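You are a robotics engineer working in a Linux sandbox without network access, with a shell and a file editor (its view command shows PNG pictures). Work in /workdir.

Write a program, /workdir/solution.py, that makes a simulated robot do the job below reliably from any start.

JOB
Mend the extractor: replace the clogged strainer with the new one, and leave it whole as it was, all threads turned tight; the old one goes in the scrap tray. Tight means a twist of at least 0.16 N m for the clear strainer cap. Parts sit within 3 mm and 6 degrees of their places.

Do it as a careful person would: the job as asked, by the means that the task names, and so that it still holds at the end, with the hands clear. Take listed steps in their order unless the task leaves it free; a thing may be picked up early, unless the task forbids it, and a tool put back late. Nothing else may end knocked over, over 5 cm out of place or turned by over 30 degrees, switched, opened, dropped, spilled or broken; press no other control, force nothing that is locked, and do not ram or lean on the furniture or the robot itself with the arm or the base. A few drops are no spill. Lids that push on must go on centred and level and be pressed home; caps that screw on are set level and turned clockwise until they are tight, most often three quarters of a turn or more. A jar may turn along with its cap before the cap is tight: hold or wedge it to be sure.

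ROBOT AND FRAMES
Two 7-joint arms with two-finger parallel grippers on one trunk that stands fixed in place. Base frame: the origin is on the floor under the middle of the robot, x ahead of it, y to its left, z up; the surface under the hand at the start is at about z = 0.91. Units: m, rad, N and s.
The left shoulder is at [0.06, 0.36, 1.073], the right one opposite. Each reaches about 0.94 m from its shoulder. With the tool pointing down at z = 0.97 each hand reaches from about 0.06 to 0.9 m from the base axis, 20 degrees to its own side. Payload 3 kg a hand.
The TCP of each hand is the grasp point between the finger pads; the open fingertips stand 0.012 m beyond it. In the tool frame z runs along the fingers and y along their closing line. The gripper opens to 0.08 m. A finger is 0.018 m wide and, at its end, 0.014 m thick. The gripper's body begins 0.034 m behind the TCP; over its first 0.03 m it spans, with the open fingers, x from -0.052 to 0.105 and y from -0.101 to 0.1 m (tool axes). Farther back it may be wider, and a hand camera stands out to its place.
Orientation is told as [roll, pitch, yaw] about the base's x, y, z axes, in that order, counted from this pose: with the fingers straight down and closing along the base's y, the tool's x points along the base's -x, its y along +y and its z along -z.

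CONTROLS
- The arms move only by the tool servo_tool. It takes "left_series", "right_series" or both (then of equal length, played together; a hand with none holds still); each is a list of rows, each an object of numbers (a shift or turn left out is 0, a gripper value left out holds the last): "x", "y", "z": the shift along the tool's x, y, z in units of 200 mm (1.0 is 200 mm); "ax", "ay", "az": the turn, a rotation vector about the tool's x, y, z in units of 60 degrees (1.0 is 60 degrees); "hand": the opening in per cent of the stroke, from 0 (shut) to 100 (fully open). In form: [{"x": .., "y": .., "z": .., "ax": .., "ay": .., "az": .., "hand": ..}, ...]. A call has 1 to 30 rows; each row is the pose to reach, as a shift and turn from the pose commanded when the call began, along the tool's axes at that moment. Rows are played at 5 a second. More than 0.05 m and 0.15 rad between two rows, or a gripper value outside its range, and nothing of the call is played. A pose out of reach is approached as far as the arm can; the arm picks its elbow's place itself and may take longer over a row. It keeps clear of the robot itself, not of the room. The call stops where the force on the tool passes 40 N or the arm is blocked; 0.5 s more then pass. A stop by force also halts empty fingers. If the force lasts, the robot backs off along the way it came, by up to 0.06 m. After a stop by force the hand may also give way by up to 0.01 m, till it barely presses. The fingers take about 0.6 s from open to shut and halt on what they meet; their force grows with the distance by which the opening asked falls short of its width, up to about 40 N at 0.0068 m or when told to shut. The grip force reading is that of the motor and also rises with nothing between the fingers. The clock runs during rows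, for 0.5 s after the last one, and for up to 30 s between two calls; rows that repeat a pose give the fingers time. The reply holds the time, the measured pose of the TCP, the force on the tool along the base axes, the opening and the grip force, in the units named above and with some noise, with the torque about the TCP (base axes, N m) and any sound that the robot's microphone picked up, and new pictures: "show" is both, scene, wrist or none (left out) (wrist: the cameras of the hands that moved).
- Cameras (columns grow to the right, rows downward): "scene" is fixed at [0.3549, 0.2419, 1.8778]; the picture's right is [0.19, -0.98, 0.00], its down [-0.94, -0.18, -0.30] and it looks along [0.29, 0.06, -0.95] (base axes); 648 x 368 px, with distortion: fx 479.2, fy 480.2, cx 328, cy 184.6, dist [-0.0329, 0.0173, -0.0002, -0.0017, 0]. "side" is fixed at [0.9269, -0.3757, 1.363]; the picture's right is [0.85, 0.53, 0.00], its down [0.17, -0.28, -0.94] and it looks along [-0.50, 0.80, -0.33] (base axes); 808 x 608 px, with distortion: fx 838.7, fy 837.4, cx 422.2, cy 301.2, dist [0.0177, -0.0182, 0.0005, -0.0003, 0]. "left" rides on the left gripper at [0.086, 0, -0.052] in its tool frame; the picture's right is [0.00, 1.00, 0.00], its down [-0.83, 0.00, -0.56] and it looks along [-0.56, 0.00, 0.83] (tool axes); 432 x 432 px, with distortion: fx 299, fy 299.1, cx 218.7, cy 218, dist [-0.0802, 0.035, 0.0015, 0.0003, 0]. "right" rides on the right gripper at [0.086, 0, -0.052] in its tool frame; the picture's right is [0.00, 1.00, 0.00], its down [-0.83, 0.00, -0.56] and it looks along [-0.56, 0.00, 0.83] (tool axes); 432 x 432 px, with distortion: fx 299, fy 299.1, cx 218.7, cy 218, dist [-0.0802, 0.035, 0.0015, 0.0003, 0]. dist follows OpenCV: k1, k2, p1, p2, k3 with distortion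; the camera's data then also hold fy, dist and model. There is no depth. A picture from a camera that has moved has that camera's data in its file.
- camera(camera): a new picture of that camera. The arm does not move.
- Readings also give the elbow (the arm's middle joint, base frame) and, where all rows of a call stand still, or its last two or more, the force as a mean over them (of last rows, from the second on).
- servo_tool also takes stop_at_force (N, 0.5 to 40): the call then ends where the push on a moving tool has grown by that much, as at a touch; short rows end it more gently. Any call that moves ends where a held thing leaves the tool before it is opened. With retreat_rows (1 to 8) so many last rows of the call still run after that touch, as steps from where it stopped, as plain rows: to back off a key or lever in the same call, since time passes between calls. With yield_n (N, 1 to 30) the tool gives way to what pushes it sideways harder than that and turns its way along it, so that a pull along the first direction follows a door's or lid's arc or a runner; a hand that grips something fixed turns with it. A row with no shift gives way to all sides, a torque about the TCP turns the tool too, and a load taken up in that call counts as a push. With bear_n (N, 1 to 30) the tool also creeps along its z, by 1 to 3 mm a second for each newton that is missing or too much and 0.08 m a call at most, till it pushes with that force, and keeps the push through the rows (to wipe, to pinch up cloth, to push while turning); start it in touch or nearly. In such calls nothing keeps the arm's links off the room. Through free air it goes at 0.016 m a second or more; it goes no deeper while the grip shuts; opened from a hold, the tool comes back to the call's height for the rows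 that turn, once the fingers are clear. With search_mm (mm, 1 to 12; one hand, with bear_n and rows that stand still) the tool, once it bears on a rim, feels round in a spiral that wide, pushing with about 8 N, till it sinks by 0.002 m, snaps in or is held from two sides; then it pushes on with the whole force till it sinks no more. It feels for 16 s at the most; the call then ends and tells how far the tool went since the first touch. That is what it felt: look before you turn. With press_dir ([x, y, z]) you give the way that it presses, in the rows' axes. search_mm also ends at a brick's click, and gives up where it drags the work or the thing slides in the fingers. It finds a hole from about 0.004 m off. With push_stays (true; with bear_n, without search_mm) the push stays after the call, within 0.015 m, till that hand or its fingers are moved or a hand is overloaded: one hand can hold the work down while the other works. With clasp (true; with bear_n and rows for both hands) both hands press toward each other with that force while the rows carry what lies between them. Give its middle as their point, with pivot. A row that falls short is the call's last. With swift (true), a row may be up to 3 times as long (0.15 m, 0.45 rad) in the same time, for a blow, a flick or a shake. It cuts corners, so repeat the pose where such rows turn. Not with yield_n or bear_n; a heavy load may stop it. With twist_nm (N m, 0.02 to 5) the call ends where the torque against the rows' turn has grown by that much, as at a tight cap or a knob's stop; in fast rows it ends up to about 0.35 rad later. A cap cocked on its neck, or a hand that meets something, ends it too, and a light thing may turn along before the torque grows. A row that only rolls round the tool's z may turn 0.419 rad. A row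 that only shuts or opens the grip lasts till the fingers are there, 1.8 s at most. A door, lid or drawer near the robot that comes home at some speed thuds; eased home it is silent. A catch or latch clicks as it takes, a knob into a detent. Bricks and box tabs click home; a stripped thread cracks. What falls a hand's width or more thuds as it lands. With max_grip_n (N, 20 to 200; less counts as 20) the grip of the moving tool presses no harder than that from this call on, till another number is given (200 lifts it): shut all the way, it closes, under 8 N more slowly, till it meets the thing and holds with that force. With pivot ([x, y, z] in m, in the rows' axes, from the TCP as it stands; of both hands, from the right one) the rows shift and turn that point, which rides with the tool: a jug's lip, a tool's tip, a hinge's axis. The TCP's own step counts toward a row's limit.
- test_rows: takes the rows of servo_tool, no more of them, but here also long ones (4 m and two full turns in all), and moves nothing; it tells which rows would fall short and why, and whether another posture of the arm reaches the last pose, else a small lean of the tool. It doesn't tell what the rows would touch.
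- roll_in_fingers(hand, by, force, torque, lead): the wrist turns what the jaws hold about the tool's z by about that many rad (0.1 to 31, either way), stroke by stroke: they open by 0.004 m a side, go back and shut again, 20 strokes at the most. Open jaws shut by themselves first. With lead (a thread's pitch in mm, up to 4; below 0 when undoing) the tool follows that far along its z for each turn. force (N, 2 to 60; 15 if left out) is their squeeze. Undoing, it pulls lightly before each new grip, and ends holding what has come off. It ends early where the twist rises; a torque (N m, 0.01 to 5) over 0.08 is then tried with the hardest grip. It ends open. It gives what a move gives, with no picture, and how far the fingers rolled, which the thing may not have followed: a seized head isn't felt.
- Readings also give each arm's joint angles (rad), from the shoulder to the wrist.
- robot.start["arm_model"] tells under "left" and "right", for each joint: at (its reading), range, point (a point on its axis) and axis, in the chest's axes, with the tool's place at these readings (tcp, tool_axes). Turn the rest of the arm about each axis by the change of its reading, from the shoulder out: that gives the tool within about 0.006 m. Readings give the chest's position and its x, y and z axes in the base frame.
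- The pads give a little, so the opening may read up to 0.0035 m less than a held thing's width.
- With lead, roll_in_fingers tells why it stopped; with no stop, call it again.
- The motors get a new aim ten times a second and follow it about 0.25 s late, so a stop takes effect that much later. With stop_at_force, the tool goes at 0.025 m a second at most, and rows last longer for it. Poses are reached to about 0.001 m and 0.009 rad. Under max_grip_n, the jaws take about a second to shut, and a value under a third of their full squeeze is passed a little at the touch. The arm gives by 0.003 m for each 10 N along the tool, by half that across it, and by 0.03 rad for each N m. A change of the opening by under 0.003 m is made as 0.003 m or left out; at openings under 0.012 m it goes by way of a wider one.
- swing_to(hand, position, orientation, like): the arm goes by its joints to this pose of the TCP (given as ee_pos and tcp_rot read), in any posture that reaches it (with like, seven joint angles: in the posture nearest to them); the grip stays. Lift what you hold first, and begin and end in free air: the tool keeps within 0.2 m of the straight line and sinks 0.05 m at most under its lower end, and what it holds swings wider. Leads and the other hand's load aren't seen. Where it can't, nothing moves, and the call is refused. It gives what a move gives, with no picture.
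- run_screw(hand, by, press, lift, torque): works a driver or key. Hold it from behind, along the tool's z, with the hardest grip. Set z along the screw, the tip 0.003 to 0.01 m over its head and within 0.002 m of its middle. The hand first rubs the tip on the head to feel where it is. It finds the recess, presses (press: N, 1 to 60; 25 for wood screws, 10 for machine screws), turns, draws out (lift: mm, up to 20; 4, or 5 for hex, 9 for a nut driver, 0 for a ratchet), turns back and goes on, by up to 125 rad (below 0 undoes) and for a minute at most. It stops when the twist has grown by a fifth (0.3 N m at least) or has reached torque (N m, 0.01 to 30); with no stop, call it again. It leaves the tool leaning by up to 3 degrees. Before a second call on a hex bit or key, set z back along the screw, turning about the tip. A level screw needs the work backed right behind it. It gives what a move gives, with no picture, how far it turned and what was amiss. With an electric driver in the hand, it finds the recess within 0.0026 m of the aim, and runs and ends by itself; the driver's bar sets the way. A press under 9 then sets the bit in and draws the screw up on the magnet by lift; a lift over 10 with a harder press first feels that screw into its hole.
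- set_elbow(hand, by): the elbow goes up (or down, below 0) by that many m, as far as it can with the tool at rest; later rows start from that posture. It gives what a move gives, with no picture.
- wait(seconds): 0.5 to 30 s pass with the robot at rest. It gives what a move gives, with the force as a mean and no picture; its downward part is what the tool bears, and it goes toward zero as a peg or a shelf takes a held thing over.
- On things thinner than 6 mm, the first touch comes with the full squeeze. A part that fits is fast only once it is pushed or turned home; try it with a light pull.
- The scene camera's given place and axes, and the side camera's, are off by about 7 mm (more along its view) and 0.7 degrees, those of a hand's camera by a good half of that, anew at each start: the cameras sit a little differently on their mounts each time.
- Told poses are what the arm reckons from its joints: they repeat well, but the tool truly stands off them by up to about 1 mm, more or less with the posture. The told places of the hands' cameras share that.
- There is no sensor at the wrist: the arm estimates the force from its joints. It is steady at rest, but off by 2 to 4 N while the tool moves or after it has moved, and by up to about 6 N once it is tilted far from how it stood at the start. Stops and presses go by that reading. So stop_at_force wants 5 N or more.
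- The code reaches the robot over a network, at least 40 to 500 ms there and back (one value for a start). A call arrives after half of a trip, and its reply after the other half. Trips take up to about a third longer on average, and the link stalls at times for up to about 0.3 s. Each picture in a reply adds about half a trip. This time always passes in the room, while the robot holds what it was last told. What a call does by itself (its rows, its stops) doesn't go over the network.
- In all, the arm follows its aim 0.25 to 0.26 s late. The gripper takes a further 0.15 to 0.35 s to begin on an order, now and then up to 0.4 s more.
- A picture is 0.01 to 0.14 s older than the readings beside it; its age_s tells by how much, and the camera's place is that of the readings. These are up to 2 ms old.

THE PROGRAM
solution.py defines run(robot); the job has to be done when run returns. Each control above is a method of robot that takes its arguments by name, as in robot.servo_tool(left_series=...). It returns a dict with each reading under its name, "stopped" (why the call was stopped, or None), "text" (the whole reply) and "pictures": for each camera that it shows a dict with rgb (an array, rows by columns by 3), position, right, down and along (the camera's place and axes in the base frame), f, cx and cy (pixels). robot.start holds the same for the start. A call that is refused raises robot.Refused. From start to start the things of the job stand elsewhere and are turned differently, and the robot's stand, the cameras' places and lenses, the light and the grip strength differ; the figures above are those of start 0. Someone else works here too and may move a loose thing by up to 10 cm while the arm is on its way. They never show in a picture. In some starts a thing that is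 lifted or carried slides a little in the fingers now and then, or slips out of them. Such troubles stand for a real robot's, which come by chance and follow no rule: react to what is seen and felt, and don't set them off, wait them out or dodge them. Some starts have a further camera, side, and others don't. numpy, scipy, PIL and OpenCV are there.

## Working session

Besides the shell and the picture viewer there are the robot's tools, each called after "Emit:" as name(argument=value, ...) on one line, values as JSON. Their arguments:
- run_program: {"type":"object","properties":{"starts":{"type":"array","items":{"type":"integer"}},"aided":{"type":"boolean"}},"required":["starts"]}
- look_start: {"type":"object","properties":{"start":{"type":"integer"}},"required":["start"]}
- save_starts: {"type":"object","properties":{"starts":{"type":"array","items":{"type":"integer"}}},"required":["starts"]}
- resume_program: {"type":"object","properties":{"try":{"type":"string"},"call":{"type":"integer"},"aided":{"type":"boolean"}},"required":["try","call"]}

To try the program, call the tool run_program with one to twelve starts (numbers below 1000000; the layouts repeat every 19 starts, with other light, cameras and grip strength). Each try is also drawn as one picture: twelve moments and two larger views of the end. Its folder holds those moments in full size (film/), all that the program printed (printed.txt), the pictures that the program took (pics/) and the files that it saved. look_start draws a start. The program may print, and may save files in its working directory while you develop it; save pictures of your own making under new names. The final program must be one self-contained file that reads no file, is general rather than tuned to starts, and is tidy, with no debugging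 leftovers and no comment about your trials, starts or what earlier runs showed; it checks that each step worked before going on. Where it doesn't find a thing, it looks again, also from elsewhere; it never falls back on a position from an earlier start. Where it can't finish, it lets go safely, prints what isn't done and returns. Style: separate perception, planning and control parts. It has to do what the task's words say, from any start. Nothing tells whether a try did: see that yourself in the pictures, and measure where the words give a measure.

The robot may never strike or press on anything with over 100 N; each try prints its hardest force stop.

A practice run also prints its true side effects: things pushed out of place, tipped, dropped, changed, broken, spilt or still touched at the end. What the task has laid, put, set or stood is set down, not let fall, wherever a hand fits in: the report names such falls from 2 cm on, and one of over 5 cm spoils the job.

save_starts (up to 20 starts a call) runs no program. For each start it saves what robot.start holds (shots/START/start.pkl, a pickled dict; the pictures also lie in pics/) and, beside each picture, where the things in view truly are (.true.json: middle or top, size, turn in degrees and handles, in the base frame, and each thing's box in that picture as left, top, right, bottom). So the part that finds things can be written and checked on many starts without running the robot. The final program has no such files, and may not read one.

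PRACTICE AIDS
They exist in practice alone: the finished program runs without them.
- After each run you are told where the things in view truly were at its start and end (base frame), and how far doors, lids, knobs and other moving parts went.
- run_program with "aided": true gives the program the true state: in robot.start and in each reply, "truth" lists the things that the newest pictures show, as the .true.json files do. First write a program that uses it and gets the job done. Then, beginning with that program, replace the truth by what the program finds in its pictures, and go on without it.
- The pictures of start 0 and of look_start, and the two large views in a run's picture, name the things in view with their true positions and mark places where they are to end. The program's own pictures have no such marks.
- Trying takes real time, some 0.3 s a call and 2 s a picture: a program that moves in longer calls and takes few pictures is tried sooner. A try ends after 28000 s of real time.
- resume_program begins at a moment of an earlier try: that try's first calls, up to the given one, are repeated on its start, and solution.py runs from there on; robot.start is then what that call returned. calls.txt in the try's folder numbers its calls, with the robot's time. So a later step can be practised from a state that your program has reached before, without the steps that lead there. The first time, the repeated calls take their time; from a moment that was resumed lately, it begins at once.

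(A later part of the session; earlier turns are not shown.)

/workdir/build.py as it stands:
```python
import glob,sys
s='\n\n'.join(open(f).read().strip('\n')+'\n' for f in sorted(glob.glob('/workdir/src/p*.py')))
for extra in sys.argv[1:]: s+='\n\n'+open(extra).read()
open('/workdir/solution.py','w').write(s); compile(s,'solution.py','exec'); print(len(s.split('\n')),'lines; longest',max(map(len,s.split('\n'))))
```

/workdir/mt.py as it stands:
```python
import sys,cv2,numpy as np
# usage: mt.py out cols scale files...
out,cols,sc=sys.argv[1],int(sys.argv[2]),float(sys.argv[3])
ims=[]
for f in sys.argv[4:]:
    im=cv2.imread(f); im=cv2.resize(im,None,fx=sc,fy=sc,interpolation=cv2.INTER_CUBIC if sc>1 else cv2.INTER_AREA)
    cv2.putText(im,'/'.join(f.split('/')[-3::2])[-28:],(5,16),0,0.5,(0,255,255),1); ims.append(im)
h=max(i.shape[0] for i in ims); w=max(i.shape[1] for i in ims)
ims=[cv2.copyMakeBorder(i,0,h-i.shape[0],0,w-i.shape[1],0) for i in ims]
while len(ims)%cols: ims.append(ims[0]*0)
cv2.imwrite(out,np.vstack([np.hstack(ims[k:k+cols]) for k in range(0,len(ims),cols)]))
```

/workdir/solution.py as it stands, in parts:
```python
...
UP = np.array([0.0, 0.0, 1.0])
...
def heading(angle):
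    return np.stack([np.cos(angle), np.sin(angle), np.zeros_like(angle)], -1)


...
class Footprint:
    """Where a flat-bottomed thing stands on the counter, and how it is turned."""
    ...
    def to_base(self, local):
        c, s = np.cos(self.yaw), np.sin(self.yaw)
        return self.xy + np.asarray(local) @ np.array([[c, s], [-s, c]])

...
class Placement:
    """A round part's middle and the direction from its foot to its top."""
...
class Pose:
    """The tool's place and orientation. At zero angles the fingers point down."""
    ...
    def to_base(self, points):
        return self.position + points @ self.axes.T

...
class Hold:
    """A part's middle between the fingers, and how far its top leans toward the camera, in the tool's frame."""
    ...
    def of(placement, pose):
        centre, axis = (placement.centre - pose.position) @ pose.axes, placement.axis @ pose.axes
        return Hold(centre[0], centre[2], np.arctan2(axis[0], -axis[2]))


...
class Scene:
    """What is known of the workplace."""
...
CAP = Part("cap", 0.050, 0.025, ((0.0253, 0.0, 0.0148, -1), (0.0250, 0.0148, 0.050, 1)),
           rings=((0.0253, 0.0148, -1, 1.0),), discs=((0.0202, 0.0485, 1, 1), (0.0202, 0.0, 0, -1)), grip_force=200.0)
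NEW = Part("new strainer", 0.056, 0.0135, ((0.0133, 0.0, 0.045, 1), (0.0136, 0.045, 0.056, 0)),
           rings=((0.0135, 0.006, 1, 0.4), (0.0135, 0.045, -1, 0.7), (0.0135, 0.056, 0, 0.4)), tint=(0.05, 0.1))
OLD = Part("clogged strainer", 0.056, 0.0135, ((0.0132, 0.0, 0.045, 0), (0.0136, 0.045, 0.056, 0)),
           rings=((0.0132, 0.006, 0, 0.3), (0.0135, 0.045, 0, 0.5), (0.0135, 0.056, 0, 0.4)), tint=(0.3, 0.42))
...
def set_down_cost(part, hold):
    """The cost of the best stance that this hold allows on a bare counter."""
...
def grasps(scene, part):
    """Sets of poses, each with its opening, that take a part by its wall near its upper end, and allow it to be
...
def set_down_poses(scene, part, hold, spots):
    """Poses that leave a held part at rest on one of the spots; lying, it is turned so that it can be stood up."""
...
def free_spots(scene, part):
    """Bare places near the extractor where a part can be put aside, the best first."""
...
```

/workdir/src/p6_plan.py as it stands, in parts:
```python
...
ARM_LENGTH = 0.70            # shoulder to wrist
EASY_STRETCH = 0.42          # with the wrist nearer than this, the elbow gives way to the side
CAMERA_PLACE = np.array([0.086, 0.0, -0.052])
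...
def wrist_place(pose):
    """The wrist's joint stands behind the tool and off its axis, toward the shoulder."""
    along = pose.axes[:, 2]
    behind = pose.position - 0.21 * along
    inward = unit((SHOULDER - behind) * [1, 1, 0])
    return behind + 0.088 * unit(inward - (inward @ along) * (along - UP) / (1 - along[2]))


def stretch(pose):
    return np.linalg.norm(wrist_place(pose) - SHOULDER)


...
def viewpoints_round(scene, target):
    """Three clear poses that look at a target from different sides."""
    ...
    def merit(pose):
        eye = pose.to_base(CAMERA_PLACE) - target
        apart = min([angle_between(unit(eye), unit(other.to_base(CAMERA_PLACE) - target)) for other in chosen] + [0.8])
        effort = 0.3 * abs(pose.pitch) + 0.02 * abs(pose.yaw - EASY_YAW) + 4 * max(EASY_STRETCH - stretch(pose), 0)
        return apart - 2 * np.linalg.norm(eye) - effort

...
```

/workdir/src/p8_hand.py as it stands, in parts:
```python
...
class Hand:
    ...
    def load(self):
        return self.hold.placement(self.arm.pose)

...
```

```bash
cd /workdir && sed -i 's/^EASY_STRETCH = 0.42 /EASY_STRETCH = 0.40 /; s/+ 4 \* max(EASY_STRETCH/+ 2 * max(EASY_STRETCH/' src/p6_plan.py && python3 build.py && python3 - <<'E'
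import sys, importlib
sys.path.insert(0,'/workdir'); sys.path.insert(0,'/workdir/dev')
import numpy as np
np.set_printoptions(precision=3, suppress=True, linewidth=200)
import solution as S
p=S.Pose(np.array([.545,.431,1.037]),.3,-.5)
for d in (.2,.26,.34): print(d,p.to_base(S.CAMERA_PLACE+d*S.CAMERA_LOOK), S.stretch(p))
t0=tuple(p.to_base(S.CAMERA_PLACE+.2*S.CAMERA_LOOK))
for neck, tg in [((.73,.392),[t0,(.611,.323,.925),(.8,.45,.925),(.55,.45,.925)]),((.43,.492),[(.43,.492,1.02),(.26,.47,.925),(.31,.34,.93),(.55,.4,.925)])]:
  for t in tg:
    for m in ('sol_035','solution'):
        S=importlib.import_module(m)
        sc=S.Scene(); sc.extractor=S.Footprint(np.array(neck),1.57); sc.wall=neck[1]+.168; sc.tray=S.Footprint(np.array(neck)-[.05,.15],0.)
        sc.lost={S.NEW:np.array(t)}
        ps=S.viewpoints_round(sc,np.array(t))
        print(m[:5],np.array(t),' | '.join('y%.1f p%.2f d%.2f s%.2f'%(p.yaw,p.pitch,np.linalg.norm(p.to_base(S.CAMERA_PLACE)-t),np.linalg.norm(S.wrist_place(p)-S.SHOULDER)) for p in ps))
E
```

```text
1767 lines; longest 119
0.2 [0.619 0.454 0.949] 0.3311071396221658
0.26 [0.67  0.47  0.922] 0.3311071396221658
0.34 [0.738 0.491 0.885] 0.3311071396221658
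sol_0 [0.619 0.454 0.949] y0.3 p-0.50 d0.20 s0.33 | y0.9 p0.00 d0.20 s0.50 | y1.8 p-0.25 d0.26 s0.56
solut [0.619 0.454 0.949] y0.9 p0.00 d0.20 s0.50 | y1.2 p-0.50 d0.20 s0.43 | y1.8 p-0.25 d0.26 s0.56
sol_0 [0.611 0.323 0.925] y-1.8 p0.20 d0.20 s0.49 | y0.3 p0.00 d0.20 s0.47 | y1.8 p-0.25 d0.20 s0.53
solut [0.611 0.323 0.925] y-1.8 p0.20 d0.20 s0.49 | y0.3 p0.00 d0.20 s0.47 | y1.8 p-0.25 d0.20 s0.53
sol_0 [0.8   0.45  0.925] y0.3 p-0.25 d0.34 s0.51 | y1.2 p-0.50 d0.34 s0.60 | y1.8 p0.20 d0.26 s0.69
solut [0.8   0.45  0.925] y0.3 p-0.25 d0.34 s0.51 | y1.2 p-0.50 d0.34 s0.60 | y1.8 p0.20 d0.26 s0.69
sol_0 [0.55  0.45  0.925] y0.3 p-0.50 d0.20 s0.26 | y0.9 p0.00 d0.20 s0.43 | y1.8 p-0.50 d0.26 s0.50
solut [0.55  0.45  0.925] y0.9 p0.00 d0.20 s0.43 | y1.8 p-0.50 d0.26 s0.50 | y1.8 p0.20 d0.20 s0.45
sol_0 [0.43  0.492 1.02 ] y-1.5 p0.00 d0.20 s0.41 | y0.3 p0.00 d0.20 s0.39 | y1.8 p0.00 d0.20 s0.41
solut [0.43  0.492 1.02 ] y-1.8 p0.00 d0.20 s0.42 | y-0.6 p0.00 d0.20 s0.40 | y1.5 p0.00 d0.20 s0.40
sol_0 [0.26  0.47  0.925] y-1.8 p0.00 d0.20 s0.24 | y0.3 p0.00 d0.20 s0.21 | y1.8 p0.00 d0.20 s0.22
solut [0.26  0.47  0.925] y-1.8 p0.00 d0.20 s0.24 | y0.3 p0.20 d0.20 s0.26 | y1.8 p-0.25 d0.20 s0.21
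sol_0 [0.31 0.34 0.93] y-1.5 p0.00 d0.20 s0.24 | y0.3 p0.00 d0.20 s0.23 | y1.8 p0.00 d0.20 s0.25
solut [0.31 0.34 0.93] y-1.8 p0.00 d0.20 s0.25 | y0.0 p0.20 d0.20 s0.28 | y1.8 p-0.25 d0.20 s0.28
sol_0 [0.55  0.4   0.925] y-1.8 p0.20 d0.20 s0.43 | y0.0 p0.00 d0.20 s0.42 | y1.8 p0.00 d0.20 s0.44
solut [0.55  0.4   0.925] y-1.8 p0.20 d0.20 s0.43 | y0.0 p0.00 d0.20 s0.42 | y1.8 p0.00 d0.20 s0.44
```

```bash
cd /workdir && awk 'length>120' src/*.py; python3 build.py && cp solution.py dev/sol_040.py && md5sum solution.py && (python3 -m pyflakes solution.py 2>&1 | head -5); grep -n "open(\|pickle\|truth\|print(" solution.py
```

```text
1767 lines; longest 119
01ed972af1deba4a1d5f173bdeac2625  solution.py
python3.13: No module named pyflakes
474:def find_footprint(view, mask, pattern, counter, height, turn):
492:            best = (scores.max(), Footprint(pose[:2], pose[2]))
498:    score, found = find_footprint(view, teal_mask(view), extractor_pattern(), counter, 0.055, 2 * np.pi)
507:    return Footprint(neck, poses[scores.argmax(), 2])
511:    score, found = find_footprint(view, red_mask(view), tray_pattern(), counter, 0.015, np.pi)
847:        return Footprint(frame.to_base(middle), frame.yaw), np.array(half), scene.counter + height
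861:            yield (Footprint(placement.centre[:2], placement.azimuth), np.array(half),
913:    return [replace(pose, yaw=pose.yaw + done, position=at_height(Footprint(xy, done).to_base(pose.position[:2] - xy),
1748:                print(f"Setback: {setback}.")
1762:        print("Not done: " + "; ".join(step[0] for step in steps) + "." if steps else "The extractor is mended.")
```

Emit:
run_program(starts=[501,502,503,504,505,506,507,508,509,510])

```text
start 501: the program ran to its end; ended at 779 s after 333 calls; force stops 0; side effects: none; picture: runs/040_start501/film.png
truly, at the start (base frame, m): strainer middle [0.524, 0.306, 0.938], turned -30.0 degrees; clear strainer cap middle [0.63, 0.392, 1.02], turned -90.0 degrees; clogged strainer middle [0.63, 0.392, 1.013], turned -90.0 degrees; scrap top [0.645, 0.255, 0.914], turned -90.0 degrees
truly, at the end (base frame, m): strainer middle [0.63, 0.391, 1.013], turned -68.0 degrees; clear strainer cap middle [0.63, 0.391, 1.02], turned -40.0 degrees; clogged strainer middle [0.644, 0.255, 0.942], turned -79.0 degrees; scrap top [0.645, 0.255, 0.914], turned -90.0 degrees; extractor middle [0.63, 0.434, 0.964], turned -90.0 degrees; scrap tray middle [0.645, 0.255, 0.922], turned -90.0 degrees; medium measuring cylinder middle [0.95, 0.18, 1.01], turned -90.0 degrees; top wide drawer middle [0.672, 0.225, 0.752], slid to 0.0 (shut 0.0, open 0.42); kitchen scale middle [1.0, 0.42, 0.919], turned -90.0 degrees
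truly, parts that move: kitchen scale tare button slides from 0 (shut) to 2 (open) mm: -0 at the start, -0 to -0 on the way, -0 at the end; top wide drawer slides from 0 (shut) to 420 (open) mm: 0 at the start, 0 to 0 on the way, 0 at the end; middle wide drawer slides from 0 (shut) to 420 (open) mm: 0 at the start, 0 to 0 on the way, 0 at the end
Setback: the arm stopped: stopped in row 5 (left hand): the held thing left the tool; the commanded pose is now the measured one.
Setback: the new strainer had to be moved clear.
Setback: the new strainer has to be taken anew.
The extractor is mended.

start 502: the program ran to its end; ended at 445 s after 219 calls; force stops 0; side effects: none; picture: runs/040_start502/film.png
truly, at the start (base frame, m): strainer middle [0.628, 0.35, 0.938], turned -93.0 degrees; clear strainer cap middle [0.73, 0.392, 1.02], turned -90.0 degrees; clogged strainer middle [0.73, 0.392, 1.013], turned -90.0 degrees; scrap top [0.669, 0.19, 0.914], turned -44.0 degrees; scrap tray middle [0.669, 0.19, 0.922], turned -44.0 degrees; extractor middle [0.73, 0.435, 0.964], turned -90.0 degrees
truly, at the end (base frame, m): strainer middle [0.73, 0.392, 1.013], turned -99.0 degrees; clear strainer cap middle [0.729, 0.391, 1.02], turned -41.0 degrees; clogged strainer middle [0.668, 0.188, 0.942], turned -132.0 degrees; scrap top [0.669, 0.19, 0.914], turned -44.0 degrees; extractor middle [0.729, 0.434, 0.964], turned -91.0 degrees; scrap tray middle [0.669, 0.19, 0.922], turned -44.0 degrees; kitchen scale tare button middle [1.014, 0.365, 0.929], slid to -0.0 (shut 0.0, open 0.002); medium measuring cylinder middle [1.05, 0.18, 1.01], turned -90.0 degrees; top wide drawer middle [0.771, 0.225, 0.752], slid to 0.0 (shut 0.0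, open 0.42); kitchen scale middle [1.1, 0.42, 0.919], turned -90.0 degrees
truly, parts that move: kitchen scale tare button slides from 0 (shut) to 2 (open) mm: -0 at the start, -0 to -0 on the way, -0 at the end; top wide drawer slides from 0 (shut) to 420 (open) mm: 0 at the start, 0 to 0 on the way, 0 at the end; middle wide drawer slides from 0 (shut) to 420 (open) mm: 0 at the start, 0 to 0 on the way, 0 at the end
The extractor is mended.

start 503: the program ran to its end; ended at 569 s after 256 calls; force stops 0; side effects: none; picture: runs/040_start503/film.png
truly, at the start (base frame, m): strainer middle [0.563, 0.304, 0.938], turned -124.0 degrees; clear strainer cap middle [0.68, 0.442, 1.02], turned -90.0 degrees; clogged strainer middle [0.68, 0.442, 1.013], turned -90.0 degrees; scrap top [0.661, 0.31, 0.914], turned -105.0 degrees
truly, at the end (base frame, m): strainer middle [0.678, 0.442, 1.013], turned -125.0 degrees; clear strainer cap middle [0.679, 0.441, 1.02], turned -49.0 degrees; clogged strainer middle [0.661, 0.308, 0.942], turned -92.0 degrees; scrap top [0.661, 0.31, 0.914], turned -105.0 degrees; extractor middle [0.679, 0.484, 0.964], turned -90.0 degrees; scrap tray middle [0.661, 0.31, 0.922], turned -105.0 degrees; kitchen scale tare button middle [0.964, 0.415, 0.929], slid to -0.0 (shut 0.0, open 0.002); medium measuring cylinder middle [1.0, 0.23, 1.01], turned -90.0 degrees; top wide drawer middle [0.722, 0.275, 0.752], slid to 0.0 (shut 0.0, open 0.42); kitchen scale middle [1.05, 0.47, 0.919], turned -90.0 degrees
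truly, parts that move: kitchen scale tare button slides from 0 (shut) to 2 (open) mm: -0 at the start, -0 to -0 on the way, -0 at the end; top wide drawer slides from 0 (shut) to 420 (open) mm: 0 at the start, 0 to 0 on the way, 0 at the end; middle wide drawer slides from 0 (shut) to 420 (open) mm: 0 at the start, 0 to 0 on the way, 0 at the end
Setback: the cap is not where it was.
The extractor is mended.

start 504: the program ran to its end; ended at 937 s after 452 calls; force stops 0; side effects: none; picture: runs/040_start504/film.png
truly, at the start (base frame, m): strainer middle [0.515, 0.299, 0.938], turned -125.0 degrees; clear strainer cap middle [0.63, 0.442, 1.02], turned -90.0 degrees; clogged strainer middle [0.63, 0.442, 1.013], turned -90.0 degrees; scrap top [0.645, 0.305, 0.914], turned -90.0 degrees; dirty beaker middle [0.78, -0.04, 0.946], turned -30.0 degrees; extractor middle [0.63, 0.485, 0.964], turned -90.0 degrees; scrap tray middle [0.645, 0.305, 0.922], turned -90.0 degrees
truly, at the end (base frame, m): strainer middle [0.653, 0.171, 0.923], turned 101.0 degrees; clear strainer cap middle [0.503, 0.491, 0.935], turned -124.0 degrees; clogged strainer middle [0.644, 0.304, 0.942], turned -85.0 degrees; scrap top [0.645, 0.305, 0.914], turned -90.0 degrees; scrap tray middle [0.645, 0.305, 0.922], turned -90.0 degrees; dirty beaker middle [0.78, -0.04, 0.946], turned -30.0 degrees; medium measuring cylinder middle [0.95, 0.23, 1.01], turned -90.0 degrees; extractor middle [0.63, 0.485, 0.964], turned -90.0 degrees; top wide drawer middle [0.672, 0.275, 0.752], slid to 0.0 (shut 0.0, open 0.42); kitchen scale tare button middle [0.914, 0.415, 0.929], slid to -0.0 (shut 0.0, open 0.002)
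truly, parts that move: kitchen scale tare button slides from 0 (shut) to 2 (open) mm: -0 at the start, -0 to -0 on the way, -0 at the end; top wide drawer slides from 0 (shut) to 420 (open) mm: 0 at the start, 0 to 0 on the way, 0 at the end; middle wide drawer slides from 0 (shut) to 420 (open) mm: 0 at the start, 0 to 0 on the way, 0 at the end
Setback: the arm stopped: stopped in row 8 (left hand): the held thing left the tool; the commanded pose is now the measured one.
Setback: the new strainer has moved.
Setback: the fingers can't get round the new strainer.
Setback: the new strainer had to be moved clear.
Setback: the new strainer has to be taken anew.
Setback: the new strainer has to be taken anew.
Setback: the new strainer has to be taken anew.
Setback: the new strainer has to be taken anew.
Setback: the new strainer has to be taken anew.
Setback: the new strainer has to be taken anew.
Not done: putting the new strainer in; screwing the cap on.

start 505: the program ran to its end; ended at 490 s after 228 calls; force stops 0; side effects: none; picture: runs/040_start505/film.png
truly, at the start (base frame, m): strainer middle [0.622, 0.25, 0.938], turned -68.0 degrees; clear strainer cap middle [0.73, 0.392, 1.02], turned -90.0 degrees; clogged strainer middle [0.73, 0.392, 1.013], turned -90.0 degrees; scrap top [0.73, 0.256, 0.914], turned 46.0 degrees; scrap tray middle [0.73, 0.256, 0.922], turned 46.0 degrees
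truly, at the end (base frame, m): strainer middle [0.729, 0.391, 1.013], turned -68.0 degrees; clear strainer cap middle [0.729, 0.391, 1.02], turned -49.0 degrees; clogged strainer middle [0.726, 0.253, 0.942], turned -86.0 degrees; scrap top [0.73, 0.256, 0.914], turned 46.0 degrees; extractor middle [0.73, 0.434, 0.964], turned -90.0 degrees; scrap tray middle [0.73, 0.256, 0.922], turned 46.0 degrees; kitchen scale tare button middle [1.014, 0.365, 0.929], slid to -0.0 (shut 0.0, open 0.002); medium measuring cylinder middle [1.05, 0.18, 1.01], turned -90.0 degrees; top wide drawer middle [0.772, 0.225, 0.752], slid to 0.0 (shut 0.0, open 0.42); kitchen scale middle [1.1, 0.42, 0.919], turned -90.0 degrees
truly, parts that move: kitchen scale tare button slides from 0 (shut) to 2 (open) mm: -0 at the start, -0 to -0 on the way, -0 at the end; top wide drawer slides from 0 (shut) to 420 (open) mm: 0 at the start, 0 to 0 on the way, 0 at the end; middle wide drawer slides from 0 (shut) to 420 (open) mm: 0 at the start, 0 to 0 on the way, 0 at the end
The extractor is mended.

start 506: the program ran to its end; ended at 509 s after 235 calls; force stops 0; side effects: none; picture: runs/040_start506/film.png
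truly, at the start (base frame, m): strainer middle [0.309, 0.481, 0.938], turned 180.0 degrees; clear strainer cap middle [0.43, 0.492, 1.02], turned -90.0 degrees; clogged strainer middle [0.43, 0.492, 1.013], turned -90.0 degrees; scrap top [0.311, 0.337, 0.914], turned -158.0 degrees; extractor middle [0.43, 0.535, 0.964], turned -90.0 degrees; scrap tray middle [0.311, 0.337, 0.922], turned -158.0 degrees; dirty beaker middle [0.58, 0.01, 0.946], turned -30.0 degrees
truly, at the end (base frame, m): strainer middle [0.428, 0.491, 1.013], turned -180.0 degrees; clear strainer cap middle [0.43, 0.491, 1.02], turned -41.0 degrees; clogged strainer middle [0.305, 0.336, 0.942], turned -131.0 degrees; scrap top [0.311, 0.337, 0.914], turned -158.0 degrees; extractor middle [0.43, 0.534, 0.964], turned -90.0 degrees; scrap tray middle [0.311, 0.337, 0.922], turned -158.0 degrees; kitchen scale tare button middle [0.714, 0.465, 0.929], slid to -0.0 (shut 0.0, open 0.002); kitchen scale middle [0.8, 0.52, 0.919], turned -90.0 degrees
truly, parts that move: kitchen scale tare button slides from 0 (shut) to 2 (open) mm: -0 at the start, -0 to -0 on the way, -0 at the end; top wide drawer slides from 0 (shut) to 420 (open) mm: 0 at the start, 0 to 0 on the way, 0 at the end
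The extractor is mended.

start 507: the program ran to its end; ended at 469 s after 245 calls; force stops 0; side effects: none; picture: runs/040_start507/film.png
truly, at the start (base frame, m): strainer middle [0.606, 0.339, 0.938], turned 9.0 degrees; clear strainer cap middle [0.73, 0.392, 1.02], turned -90.0 degrees; clogged strainer middle [0.73, 0.392, 1.013], turned -90.0 degrees; scrap top [0.745, 0.255, 0.914], turned -90.0 degrees
truly, at the end (base frame, m): strainer middle [0.73, 0.391, 1.013], turned -1.0 degrees; clear strainer cap middle [0.73, 0.391, 1.02], turned -42.0 degrees; clogged strainer middle [0.744, 0.255, 0.942], turned -85.0 degrees; scrap top [0.745, 0.255, 0.914], turned -90.0 degrees; extractor middle [0.73, 0.434, 0.964], turned -90.0 degrees; scrap tray middle [0.745, 0.255, 0.922], turned -90.0 degrees; kitchen scale tare button middle [1.014, 0.365, 0.929], slid to -0.0 (shut 0.0, open 0.002); medium measuring cylinder middle [1.05, 0.18, 1.01], turned -90.0 degrees; top wide drawer middle [0.772, 0.225, 0.752], slid to 0.0 (shut 0.0, open 0.42); kitchen scale middle [1.1, 0.42, 0.919], turned -90.0 degrees
truly, parts that move: kitchen scale tare button slides from 0 (shut) to 2 (open) mm: -0 at the start, -0 to -0 on the way, -0 at the end; top wide drawer slides from 0 (shut) to 420 (open) mm: 0 at the start, 0 to 0 on the way, 0 at the end; middle wide drawer slides from 0 (shut) to 420 (open) mm: 0 at the start, 0 to 0 on the way, 0 at the end
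The extractor is mended.

start 508: the program ran to its end; ended at 626 s after 278 calls; force stops 0; side effects: none; picture: runs/040_start508/film.png
truly, at the start (base frame, m): strainer middle [0.599, 0.389, 0.938], turned 163.0 degrees; clear strainer cap middle [0.73, 0.392, 1.02], turned -90.0 degrees; clogged strainer middle [0.73, 0.392, 1.013], turned -90.0 degrees; scrap top [0.676, 0.235, 0.914], turned 107.0 degrees; scrap tray middle [0.676, 0.235, 0.922], turned 107.0 degrees
truly, at the end (base frame, m): strainer middle [0.728, 0.391, 1.013], turned 175.0 degrees; clear strainer cap middle [0.729, 0.391, 1.02], turned -52.0 degrees; clogged strainer middle [0.674, 0.234, 0.942], turned -132.0 degrees; scrap top [0.676, 0.235, 0.914], turned 107.0 degrees; extractor middle [0.73, 0.434, 0.964], turned -90.0 degrees; scrap tray middle [0.676, 0.235, 0.922], turned 107.0 degrees; medium measuring cylinder middle [1.05, 0.18, 1.01], turned -90.0 degrees; top wide drawer middle [0.772, 0.225, 0.752], slid to 0.0 (shut 0.0, open 0.42); kitchen scale middle [1.1, 0.42, 0.919], turned -90.0 degrees
truly, parts that move: kitchen scale tare button slides from 0 (shut) to 2 (open) mm: -0 at the start, -0 to -0 on the way, -0 at the end; top wide drawer slides from 0 (shut) to 420 (open) mm: 0 at the start, 0 to 0 on the way, 0 at the end; middle wide drawer slides from 0 (shut) to 420 (open) mm: 0 at the start, 0 to 0 on the way, 0 at the end
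Setback: the cap is not where it was.
The extractor is mended.

start 509: the program ran to its end; ended at 708 s after 352 calls; force stops 0; side effects: none; picture: runs/040_start509/film.png
truly, at the start (base frame, m): strainer middle [0.615, 0.214, 0.938], turned 26.0 degrees; clear strainer cap middle [0.63, 0.392, 1.02], turned -90.0 degrees; clogged strainer middle [0.63, 0.392, 1.013], turned -90.0 degrees; scrap top [0.506, 0.198, 0.914], turned 84.0 degrees; extractor middle [0.63, 0.435, 0.964], turned -90.0 degrees; scrap tray middle [0.506, 0.198, 0.922], turned 84.0 degrees
truly, at the end (base frame, m): strainer middle [0.622, 0.393, 1.013], turned 18.0 degrees; clear strainer cap middle [0.621, 0.394, 1.02], turned -35.0 degrees; clogged strainer middle [0.503, 0.196, 0.942], turned -131.0 degrees; scrap top [0.506, 0.198, 0.914], turned 84.0 degrees; extractor middle [0.625, 0.437, 0.964], turned -96.0 degrees; scrap tray middle [0.506, 0.198, 0.922], turned 84.0 degrees; kitchen scale tare button middle [0.914, 0.365, 0.929], slid to -0.0 (shut 0.0, open 0.002); medium measuring cylinder middle [0.95, 0.18, 1.01], turned -90.0 degrees; top wide drawer middle [0.671, 0.225, 0.752], slid to 0.0 (shut 0.0, open 0.42); kitchen scale middle [1.0, 0.42, 0.919], turned -90.0 degrees
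truly, parts that move: kitchen scale tare button slides from 0 (shut) to 2 (open) mm: -0 at the start, -0 to -0 on the way, -0 at the end; middle wide drawer slides from 0 (shut) to 420 (open) mm: 0 at the start, 0 to 0 on the way, 0 at the end; top wide drawer slides from 0 (shut) to 420 (open) mm: 0 at the start, 0 to 0 on the way, 0 at the end
Setback: the cap is not where it was.
Setback: the arm stopped: stopped in row 2 (left hand): the held thing left the tool; the commanded pose is now the measured one.
The extractor is mended.

start 510: the program ran to its end; ended at 605 s after 262 calls; force stops 0; side effects: none; picture: runs/040_start510/film.png
truly, at the start (base frame, m): strainer middle [0.611, 0.323, 0.938], turned 108.0 degrees; clear strainer cap middle [0.73, 0.392, 1.02], turned -90.0 degrees; clogged strainer middle [0.73, 0.392, 1.013], turned -90.0 degrees; scrap top [0.716, 0.255, 0.914], turned 116.0 degrees
truly, at the end (base frame, m): strainer middle [0.731, 0.391, 1.013], turned 86.0 degrees; clear strainer cap middle [0.73, 0.392, 1.02], turned -40.0 degrees; clogged strainer middle [0.714, 0.252, 0.942], turned -91.0 degrees; scrap top [0.716, 0.255, 0.914], turned 116.0 degrees; extractor middle [0.73, 0.435, 0.964], turned -90.0 degrees; scrap tray middle [0.716, 0.255, 0.922], turned 116.0 degrees; kitchen scale tare button middle [1.014, 0.365, 0.929], slid to -0.0 (shut 0.0, open 0.002); medium measuring cylinder middle [1.05, 0.18, 1.01], turned -90.0 degrees; top wide drawer middle [0.772, 0.225, 0.752], slid to 0.0 (shut 0.0, open 0.42); kitchen scale middle [1.1, 0.42, 0.919], turned -90.0 degrees
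truly, parts that move: kitchen scale tare button slides from 0 (shut) to 2 (open) mm: -0 at the start, -0 to -0 on the way, -0 at the end; top wide drawer slides from 0 (shut) to 420 (open) mm: 0 at the start, 0 to 0 on the way, 0 at the end; middle wide drawer slides from 0 (shut) to 420 (open) mm: 0 at the start, 0 to 0 on the way, 0 at the end
The extractor is mended.
```

View /workdir/runs/040_start504/film.png

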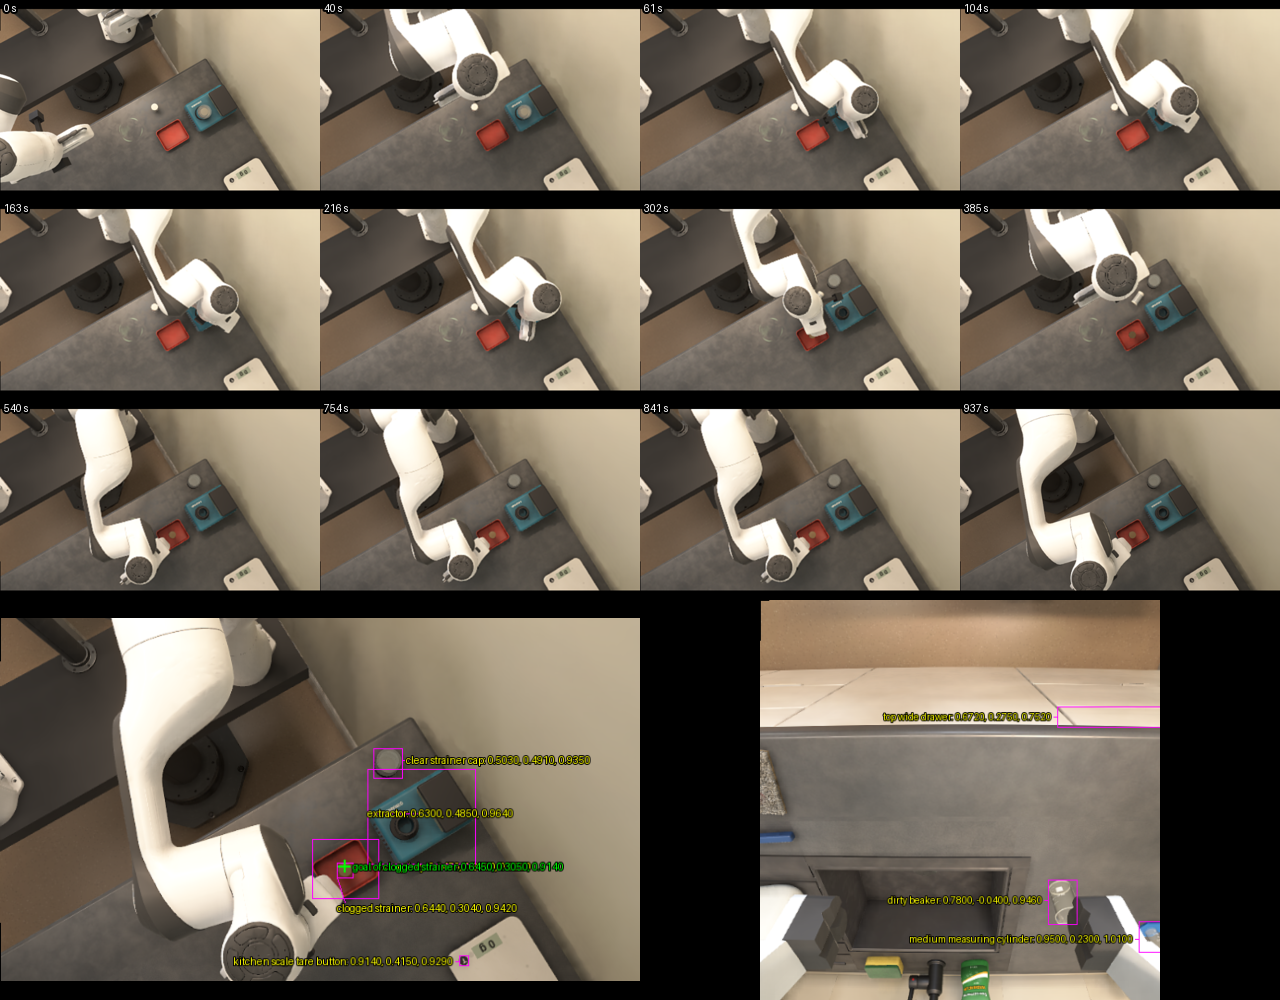

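```bash
cd /workdir; ls runs/040_start504 runs/040_start504/pics | head -30; wc -l runs/040_start504/calls.txt; awk '{printf "%s:%s:%s ", $1,$2,substr($4,1,4)}' runs/040_start504/calls.txt | fold -w 220 | sed -n 8,30p
```

```text
runs/040_start504:
calls.txt
film
film.png
pics
printed.txt
solution.py

runs/040_start504/pics:
000_left.json
000_left.png
000_right.json
000_right.png
000_scene.json
000_scene.png
000_side.json
000_side.png
002_scene.json
002_scene.png
004_left.json
004_left.png
007_left.json
007_left.png
009_left.json
009_left.png
012_left.json
012_left.png
014_left.json
014_left.png
017_left.json
452 runs/040_start504/calls.txt
4:test 115:245.2:serv 116:245.4:came 117:247.5:serv 118:248.8:serv 119:253.8:serv 120:255.5:serv 121:255.7:came 122:257.4:serv 123:257.7:came 124:258.8:test 125:262.0:serv 126:262.3:came 127:264.6:serv 128:264.8:came 129
:266.2:serv 130:267.4:serv 131:271.6:serv 132:272.8:serv 133:274.0:serv 134:274.3:came 135:276.5:serv 136:278.0:serv 137:280.1:serv 138:282.0:serv 139:286.2:serv 140:288.4:wait 141:290.4:serv 142:290.8:test 143:294.6:ser
v 144:294.9:came 145:295.8:test 146:300.8:serv 147:301.1:came 148:301.6:test 149:307.6:serv 150:307.9:came 151:308.3:test 152:312.7:serv 153:312.9:came 154:324.7:test 155:328.6:serv 156:332.6:serv 157:332.9:came 158:333.
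3:test 159:337.7:serv 160:338.0:came 161:338.4:test 162:342.8:serv 163:343.1:came 164:355.3:test 165:355.8:test 166:356.1:test 167:356.6:test 168:356.9:test 169:360.7:serv 170:361.0:came 171:363.2:serv 172:363.4:came 173
:364.8:serv 174:366.0:serv 175:370.4:serv 176:371.6:serv 177:372.8:serv 178:373.0:came 179:375.5:wait 180:376.0:test 181:376.4:test 182:378.9:wait 183:379.3:test 184:385.3:serv 185:385.6:came 186:386.3:test 187:390.4:ser
v 188:390.6:came 189:391.0:test 190:396.0:serv 191:396.2:came 192:396.7:test 193:400.6:serv 194:400.9:came 195:412.8:test 196:413.2:test 197:413.5:test 198:414.1:test 199:414.4:test 200:418.2:serv 201:418.5:came 202:420.
7:serv 203:421.0:came 204:422.4:serv 205:423.6:serv 206:428.1:serv 207:429.2:serv 208:430.4:serv 209:430.6:came 210:432.6:serv 211:434.0:serv 212:436.1:serv 213:438.0:serv 214:446.9:serv 215:454.6:serv 216:459.5:serv 217
:461.3:serv 218:462.7:serv 219:465.0:wait 220:465.3:test 221:470.1:serv 222:470.4:came 223:471.2:test 224:475.6:serv 225:475.8:came 226:476.3:test 227:481.3:serv 228:481.5:came 229:481.9:test 230:486.3:serv 231:486.6:cam
e 232:496.9:test 233:497.2:test 234:501.4:serv 235:501.7:came 236:503.7:serv 237:503.9:came 238:505.4:serv 239:506.5:serv 240:511.0:serv 241:512.1:serv 242:513.3:serv 243:513.6:came 244:515.6:serv 245:517.0:serv 246:519.
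1:serv 247:521.0:serv 248:526.2:test 249:528.5:serv 250:528.9:came 251:530.9:serv 252:532.0:serv 253:537.0:serv 254:538.8:serv 255:540.1:serv 256:540.4:came 257:542.9:wait 258:543.2:test 259:547.4:serv 260:547.6:came 261
:548.5:test 262:552.9:serv 263:553.1:came 264:553.5:test 265:558.5:serv 266:558.9:came 267:559.2:test 268:563.6:serv 269:563.9:came 270:574.9:test 271:575.1:test 272:580.1:serv 273:580.4:came 274:582.3:serv 275:582.6:cam
e 276:584.1:serv 277:585.3:serv 278:589.6:serv 279:590.8:serv 280:592.0:serv 281:592.3:came 282:594.3:serv 283:595.7:serv 284:597.9:serv 285:599.8:serv 286:605.1:test 287:606.7:serv 288:607.0:came 289:609.0:serv 290:610.
2:serv 291:615.2:serv 292:617.0:serv 293:618.3:serv 294:618.6:came 295:621.1:wait 296:621.4:test 297:625.8:serv 298:626.0:came 299:626.8:test 300:631.2:serv 301:631.4:came 302:631.8:test 303:636.8:serv 304:637.0:came 305
:637.4:test 306:641.8:serv 307:642.1:came 308:652.6:test 309:652.9:test 310:657.9:serv 311:658.1:came 312:660.1:serv 313:660.4:came 314:661.8:serv 315:663.1:serv 316:667.2:serv 317:668.4:serv 318:669.6:serv 319:670.0:cam
e 320:672.5:serv 321:673.9:serv 322:676.1:serv 323:677.9:serv 324:683.2:test 325:684.8:serv 326:685.1:came 327:687.0:serv 328:688.2:serv 329:693.2:serv 330:695.0:serv 331:696.4:serv 332:696.6:came 333:699.1:wait 334:699.
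4:test 335:703.6:serv 336:703.9:came 337:704.6:test 338:709.0:serv 339:709.3:came 340:709.7:test 341:714.7:serv 342:715.0:came 343:715.4:test 344:719.7:serv 345:720.0:came 346:730.0:test 347:730.2:test 348:731.3:set_ 349
:736.3:serv 350:736.6:came 351:738.5:serv 352:738.8:came 353:740.2:serv 354:741.4:serv 355:745.7:serv 356:746.9:serv 357:748.1:serv 358:748.4:came 359:750.4:serv 360:751.8:serv 361:754.0:serv 362:755.8:serv 363:761.0:tes
t 364:762.6:serv 365:762.8:came 366:764.8:serv 367:765.9:serv 368:770.9:serv 369:772.7:serv 370:774.0:serv 371:774.3:came 372:776.8:wait 373:777.1:test 374:781.3:serv 375:781.6:came 376:782.4:test 377:786.8:serv 378:787.
0:came 379:787.5:test 380:792.5:serv 381:792.7:came 382:793.1:test 383:794.1:set_ 384:798.6:serv 385:798.9:came 386:809.4:test 387:809.7:test 388:811.0:set_ 389:816.1:serv 390:816.4:came 391:818.5:serv 392:818.8:came 393
:820.2:serv 394:821.4:serv 395:825.7:serv 396:826.8:serv 397:828.1:serv 398:828.3:came 399:830.3:serv 400:831.7:serv 401:833.9:serv 402:835.7:serv 403:840.6:test 404:842.2:serv 405:842.5:came 406:844.4:serv 407:845.7:ser
v 408:850.6:serv 409:852.4:serv 410:853.7:serv 411:854.1:came 412:856.6:wait 413:857.0:test 414:861.2:serv 415:861.4:came 416:862.1:test 417:866.5:serv 418:866.8:came 419:867.2:test 420:872.2:serv 421:872.4:came 422:872.
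8:test 423:877.2:serv 424:877.5:came 425:887.2:test 426:887.5:test 427:888.7:set_ 428:893.9:serv 429:894.2:came 430:896.2:serv 431:896.5:came 432:897.9:serv 433:899.1:serv 434:903.3:serv 435:904.4:serv 436:905.6:serv 437
:905.9:came 438:908.0:serv 439:909.4:serv 440:911.6:serv 441:913.4:serv 442:918.6:test 443:920.2:serv 444:920.5:came 445:922.6:serv 446:923.8:serv 447:928.8:serv 448:930.6:serv 449:932.0:serv 450:932.3:came 451:934.8:wai
```

```bash
cd /workdir && python3 build.py dev/trace.py
```

```text
1817 lines; longest 235
```

Emit:
run_program(starts=[504])

```text
start 504: the program ran to its end; ended at 570 s after 268 calls; force stops 0; side effects: none; picture: runs/041_start504/film.png
truly, at the start (base frame, m): strainer middle [0.515, 0.299, 0.938], turned -125.0 degrees; clear strainer cap middle [0.63, 0.442, 1.02], turned -90.0 degrees; clogged strainer middle [0.63, 0.442, 1.013], turned -90.0 degrees; scrap top [0.645, 0.305, 0.914], turned -90.0 degrees; dirty beaker middle [0.78, -0.04, 0.946], turned -30.0 degrees; extractor middle [0.63, 0.485, 0.964], turned -90.0 degrees; scrap tray middle [0.645, 0.305, 0.922], turned -90.0 degrees
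truly, at the end (base frame, m): strainer middle [0.63, 0.442, 1.013], turned -125.0 degrees; clear strainer cap middle [0.63, 0.442, 1.02], turned -39.0 degrees; clogged strainer middle [0.645, 0.304, 0.942], turned -79.0 degrees; scrap top [0.645, 0.305, 0.914], turned -90.0 degrees; extractor middle [0.63, 0.485, 0.964], turned -90.0 degrees; scrap tray middle [0.645, 0.305, 0.922], turned -90.0 degrees; kitchen scale tare button middle [0.914, 0.415, 0.929], slid to -0.0 (shut 0.0, open 0.002); medium measuring cylinder middle [0.95, 0.23, 1.01], turned -90.0 degrees; top wide drawer middle [0.672, 0.275, 0.752], slid to 0.0 (shut 0.0, open 0.42); kitchen scale middle [1.0, 0.47, 0.919], turned -90.0 degrees
truly, parts that move: kitchen scale tare button slides from 0 (shut) to 2 (open) mm: -0 at the start, -0 to -0 on the way, -0 at the end; middle wide drawer slides from 0 (shut) to 420 (open) mm: 0 at the start, 0 to 0 on the way, 0 at the end; top wide drawer slides from 0 (shut) to 420 (open) mm: 0 at the start, 0 to 0 on the way, 0 at the end
The extractor is mended.
```

```bash
cd /workdir && grep -n "calibrate_mount\|turn_extractor\|find_tray" runs/041_start504/log.txt | head -4 | cut -c1-220; python3 build.py >/dev/null; for n in 250 256 287 294 432 444 450; do f=$(ls runs/040_start504/pics/${n}_left.json 2>/dev/null); [ -n "$f" ] && python3 -c "
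import json;d=json.load(open('$f'));print($n,{k:(v) for k,v in d.items() if k in ('position','along','right')})"; done; python3 mt.py v/m.png 4 0.7 runs/040_start504/pics/{172,178,203,209,236,243,250,256,431,437,444,450}_left.png
```

```text
4:  32.8 calibrate_mount  -> [2: [-0.0018 -0.0025 -0.0034 -0.0001  0.0038 -0.012 ] S(0.87 [0.6305 0.4426 1.0152] tilt 0 az 0)]  (3s)
5:  32.8 turn_extractor  -> Footprint(xy=array([0.6305, 0.4426]), yaw=np.float64(1.56))  (0s)
6:  44.0 find_tray  -> Footprint(xy=array([0.6448, 0.3076]), yaw=np.float64(1.5730000000000002))  (0s)
45: 245.7 find_tray  -> Footprint(xy=array([0.6452, 0.3054]), yaw=np.float64(1.528))  (0s)[ WARN:0@0.007] global loadsave.cpp:275 findDecoder imread_('runs/040_start504/pics/172_left.png'): can't open/read file: check file path/integrity
Traceback (most recent call last):
  File "/workdir/mt.py", line 6, in <module>
    im=cv2.imread(f); im=cv2.resize(im,None,fx=sc,fy=sc,interpolation=cv2.INTER_CUBIC if sc>1 else cv2.INTER_AREA)
                         ~~~~~~~~~~^^^^^^^^^^^^^^^^^^^^^^^^^^^^^^^^^^^^^^^^^^^^^^^^^^^^^^^^^^^^^^^^^^^^^^^^^^^^^^^
cv2.error: OpenCV(4.12.0) /io/opencv/modules/imgproc/src/resize.cpp:4208: error: (-215:Assertion failed) !ssize.empty() in function 'resize'
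```

View /workdir/v/m.png

```text
The path /workdir/v/m.png does not exist. Please provide a valid path.
```

```bash
cd /workdir && ls runs/040_start504/pics | grep png | tr '\n' ' '; cat runs/040_start504/pics/$(ls runs/040_start504/pics | grep json | tail -1)
```

```text
000_left.png 000_right.png 000_scene.png 000_side.png 002_scene.png 004_left.png 007_left.png 009_left.png 012_left.png 014_left.png 017_left.png 019_left.png 022_left.png 026_left.png 029_left.png 033_left.png 036_left.png 044_left.png 111_left.png 116_left.png 119_left.png 122_left.png 124_left.png 131_left.png 140_left.png 143_left.png 149_left.png 151_left.png 154_left.png 156_left.png 163_left.png 174_left.png 177_left.png 181_left.png 184_left.png 189_left.png 192_left.png 196_left.png 203_left.png 206_left.png 212_left.png 220_left.png 223_left.png 226_left.png 229_left.png 237_left.png 239_left.png 245_left.png 260_left.png 263_left.png 266_left.png 270_left.png 274_left.png 276_left.png 283_left.png 290_left.png 297_left.png 301_left.png 304_left.png 307_left.png 310_left.png 315_left.png 317_left.png 323_left.png 331_left.png 337_left.png 341_left.png 344_left.png 347_left.png 351_left.png 355_left.png 357_left.png 363_left.png 371_left.png 377_left.png 381_left.png 384_left.png 388_left.png 391_left.png 396_left.png 398_left.png 404_left.png 412_left.png 418_left.png 422_left.png 425_left.png 428_left.png 433_left.png 438_left.png 440_left.png 446_left.png 454_left.png 460_left.png 464_left.png 467_left.png 470_left.png 473_left.png 479_left.png 481_left.png 487_left.png 494_left.png 500_left.png {"position": [0.5855, 0.1584, 1.032], "right": [-0.1905, 0.9817, 0.0043], "down": [0.803, 0.1533, 0.576], "along": [0.5647, 0.1131, -0.8175], "f": 299.0, "cx": 218.7, "cy": 218.0, "fy": 299.1, "dist":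 [-0.0802, 0.035, 0.0015, 0.0003, 0], "model": "radial", "age_s": 0.035}
```

```bash
cd /workdir && python3 mt.py v/m.png 4 0.7 runs/040_start504/pics/{192,196,203,237,239,245,276,283,290,487,494,500}_left.png; cat > dev/t_504.py <<'E'
import pickle, sys, time
sys.path.insert(0,'/workdir')
from solution import *
np.set_printoptions(precision=3, suppress=True, linewidth=200)
sc=Scene(); sc.counter = .9102; sc.extractor = Footprint(np.array([0.6305, 0.4426]), 1.56); sc.wall = .4426 + .168
sc.tray = Footprint(np.array([0.645, 0.3054]), 1.57)
sc.bare = pickle.load(open('/workdir/runs/041_start504/bare.pkl', 'rb'))[0]
sc.parts = {CAP: Placement(np.array([.503, .491, .935]), UP), OLD: Placement(np.array([.644, .304, .942]), UP)}
def P(p): return '(%s y%.2f p%.2f)'%(p.position,p.yaw,p.pitch)
print(np.array(free_spots(sc,NEW)))
for az in (0.19,0.19+np.pi):
    pl=Placement(np.array([.653,.171,.9232]),heading(np.array(az))); sc.parts[NEW]=pl
    ways,_=next(grasps(sc,NEW)); del sc.parts[NEW]
    print('az',az)
    for w in ways[:4]:
        h=Hold.of(pl,w); sd=set_down_poses(sc,NEW,h,free_spots(sc,NEW))
        print('  ',P(w),'lean %.2f cost %.3f'%(h.lean,set_down_cost(NEW,h)),[P(p) for p in sd[:2]])
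E
python3 dev/t_504.py
```

```text
[[0.503 0.391]
 [0.655 0.171]
 [0.715 0.179]
 [0.547 0.359]
 [0.783 0.375]
 [0.691 0.135]
 [0.647 0.111]
 [0.783 0.323]]
az 0.19
   ([0.67  0.174 0.927] y-2.95 p-0.40) lean 1.17 cost 0.023 ['([0.501 0.387 0.955] y-2.00 p1.17)', '([0.5   0.388 0.955] y-2.30 p1.17)']
   ([0.67  0.174 0.927] y0.19 p0.00) lean -1.57 cost 0.300 ['([0.671 0.174 0.928] y0.20 p0.00)', '([0.671 0.167 0.928] y-0.20 p0.00)']
   ([0.67  0.174 0.927] y-2.95 p0.00) lean 1.57 cost 0.300 ['([0.493 0.376 0.928] y1.00 p0.00)', '([0.638 0.167 0.928] y0.20 p0.00)']
   ([0.67  0.174 0.927] y0.19 p-0.30) lean -1.87 cost 1.000 ['([0.671 0.174 0.928] y0.20 p-0.30)', '([0.671 0.167 0.928] y-0.20 p-0.30)']
az 3.331592653589793
   ([0.636 0.168 0.927] y0.19 p-0.40) lean 1.17 cost 0.023 ['([0.501 0.387 0.955] y-2.00 p1.17)', '([0.5   0.388 0.955] y-2.30 p1.17)']
   ([0.636 0.168 0.927] y-2.95 p0.70) lean -0.87 cost 0.044 ['([0.502 0.39  0.958] y0.20 p-0.69)', '([0.502 0.391 0.958] y-0.10 p-0.69)']
   ([0.636 0.168 0.927] y0.19 p0.00) lean 1.57 cost 0.300 ['([0.493 0.376 0.928] y1.00 p0.00)', '([0.638 0.167 0.928] y0.20 p0.00)']
   ([0.636 0.168 0.927] y-2.95 p0.00) lean -1.57 cost 0.300 ['([0.671 0.174 0.928] y0.20 p0.00)', '([0.671 0.167 0.928] y-0.20 p0.00)']
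```

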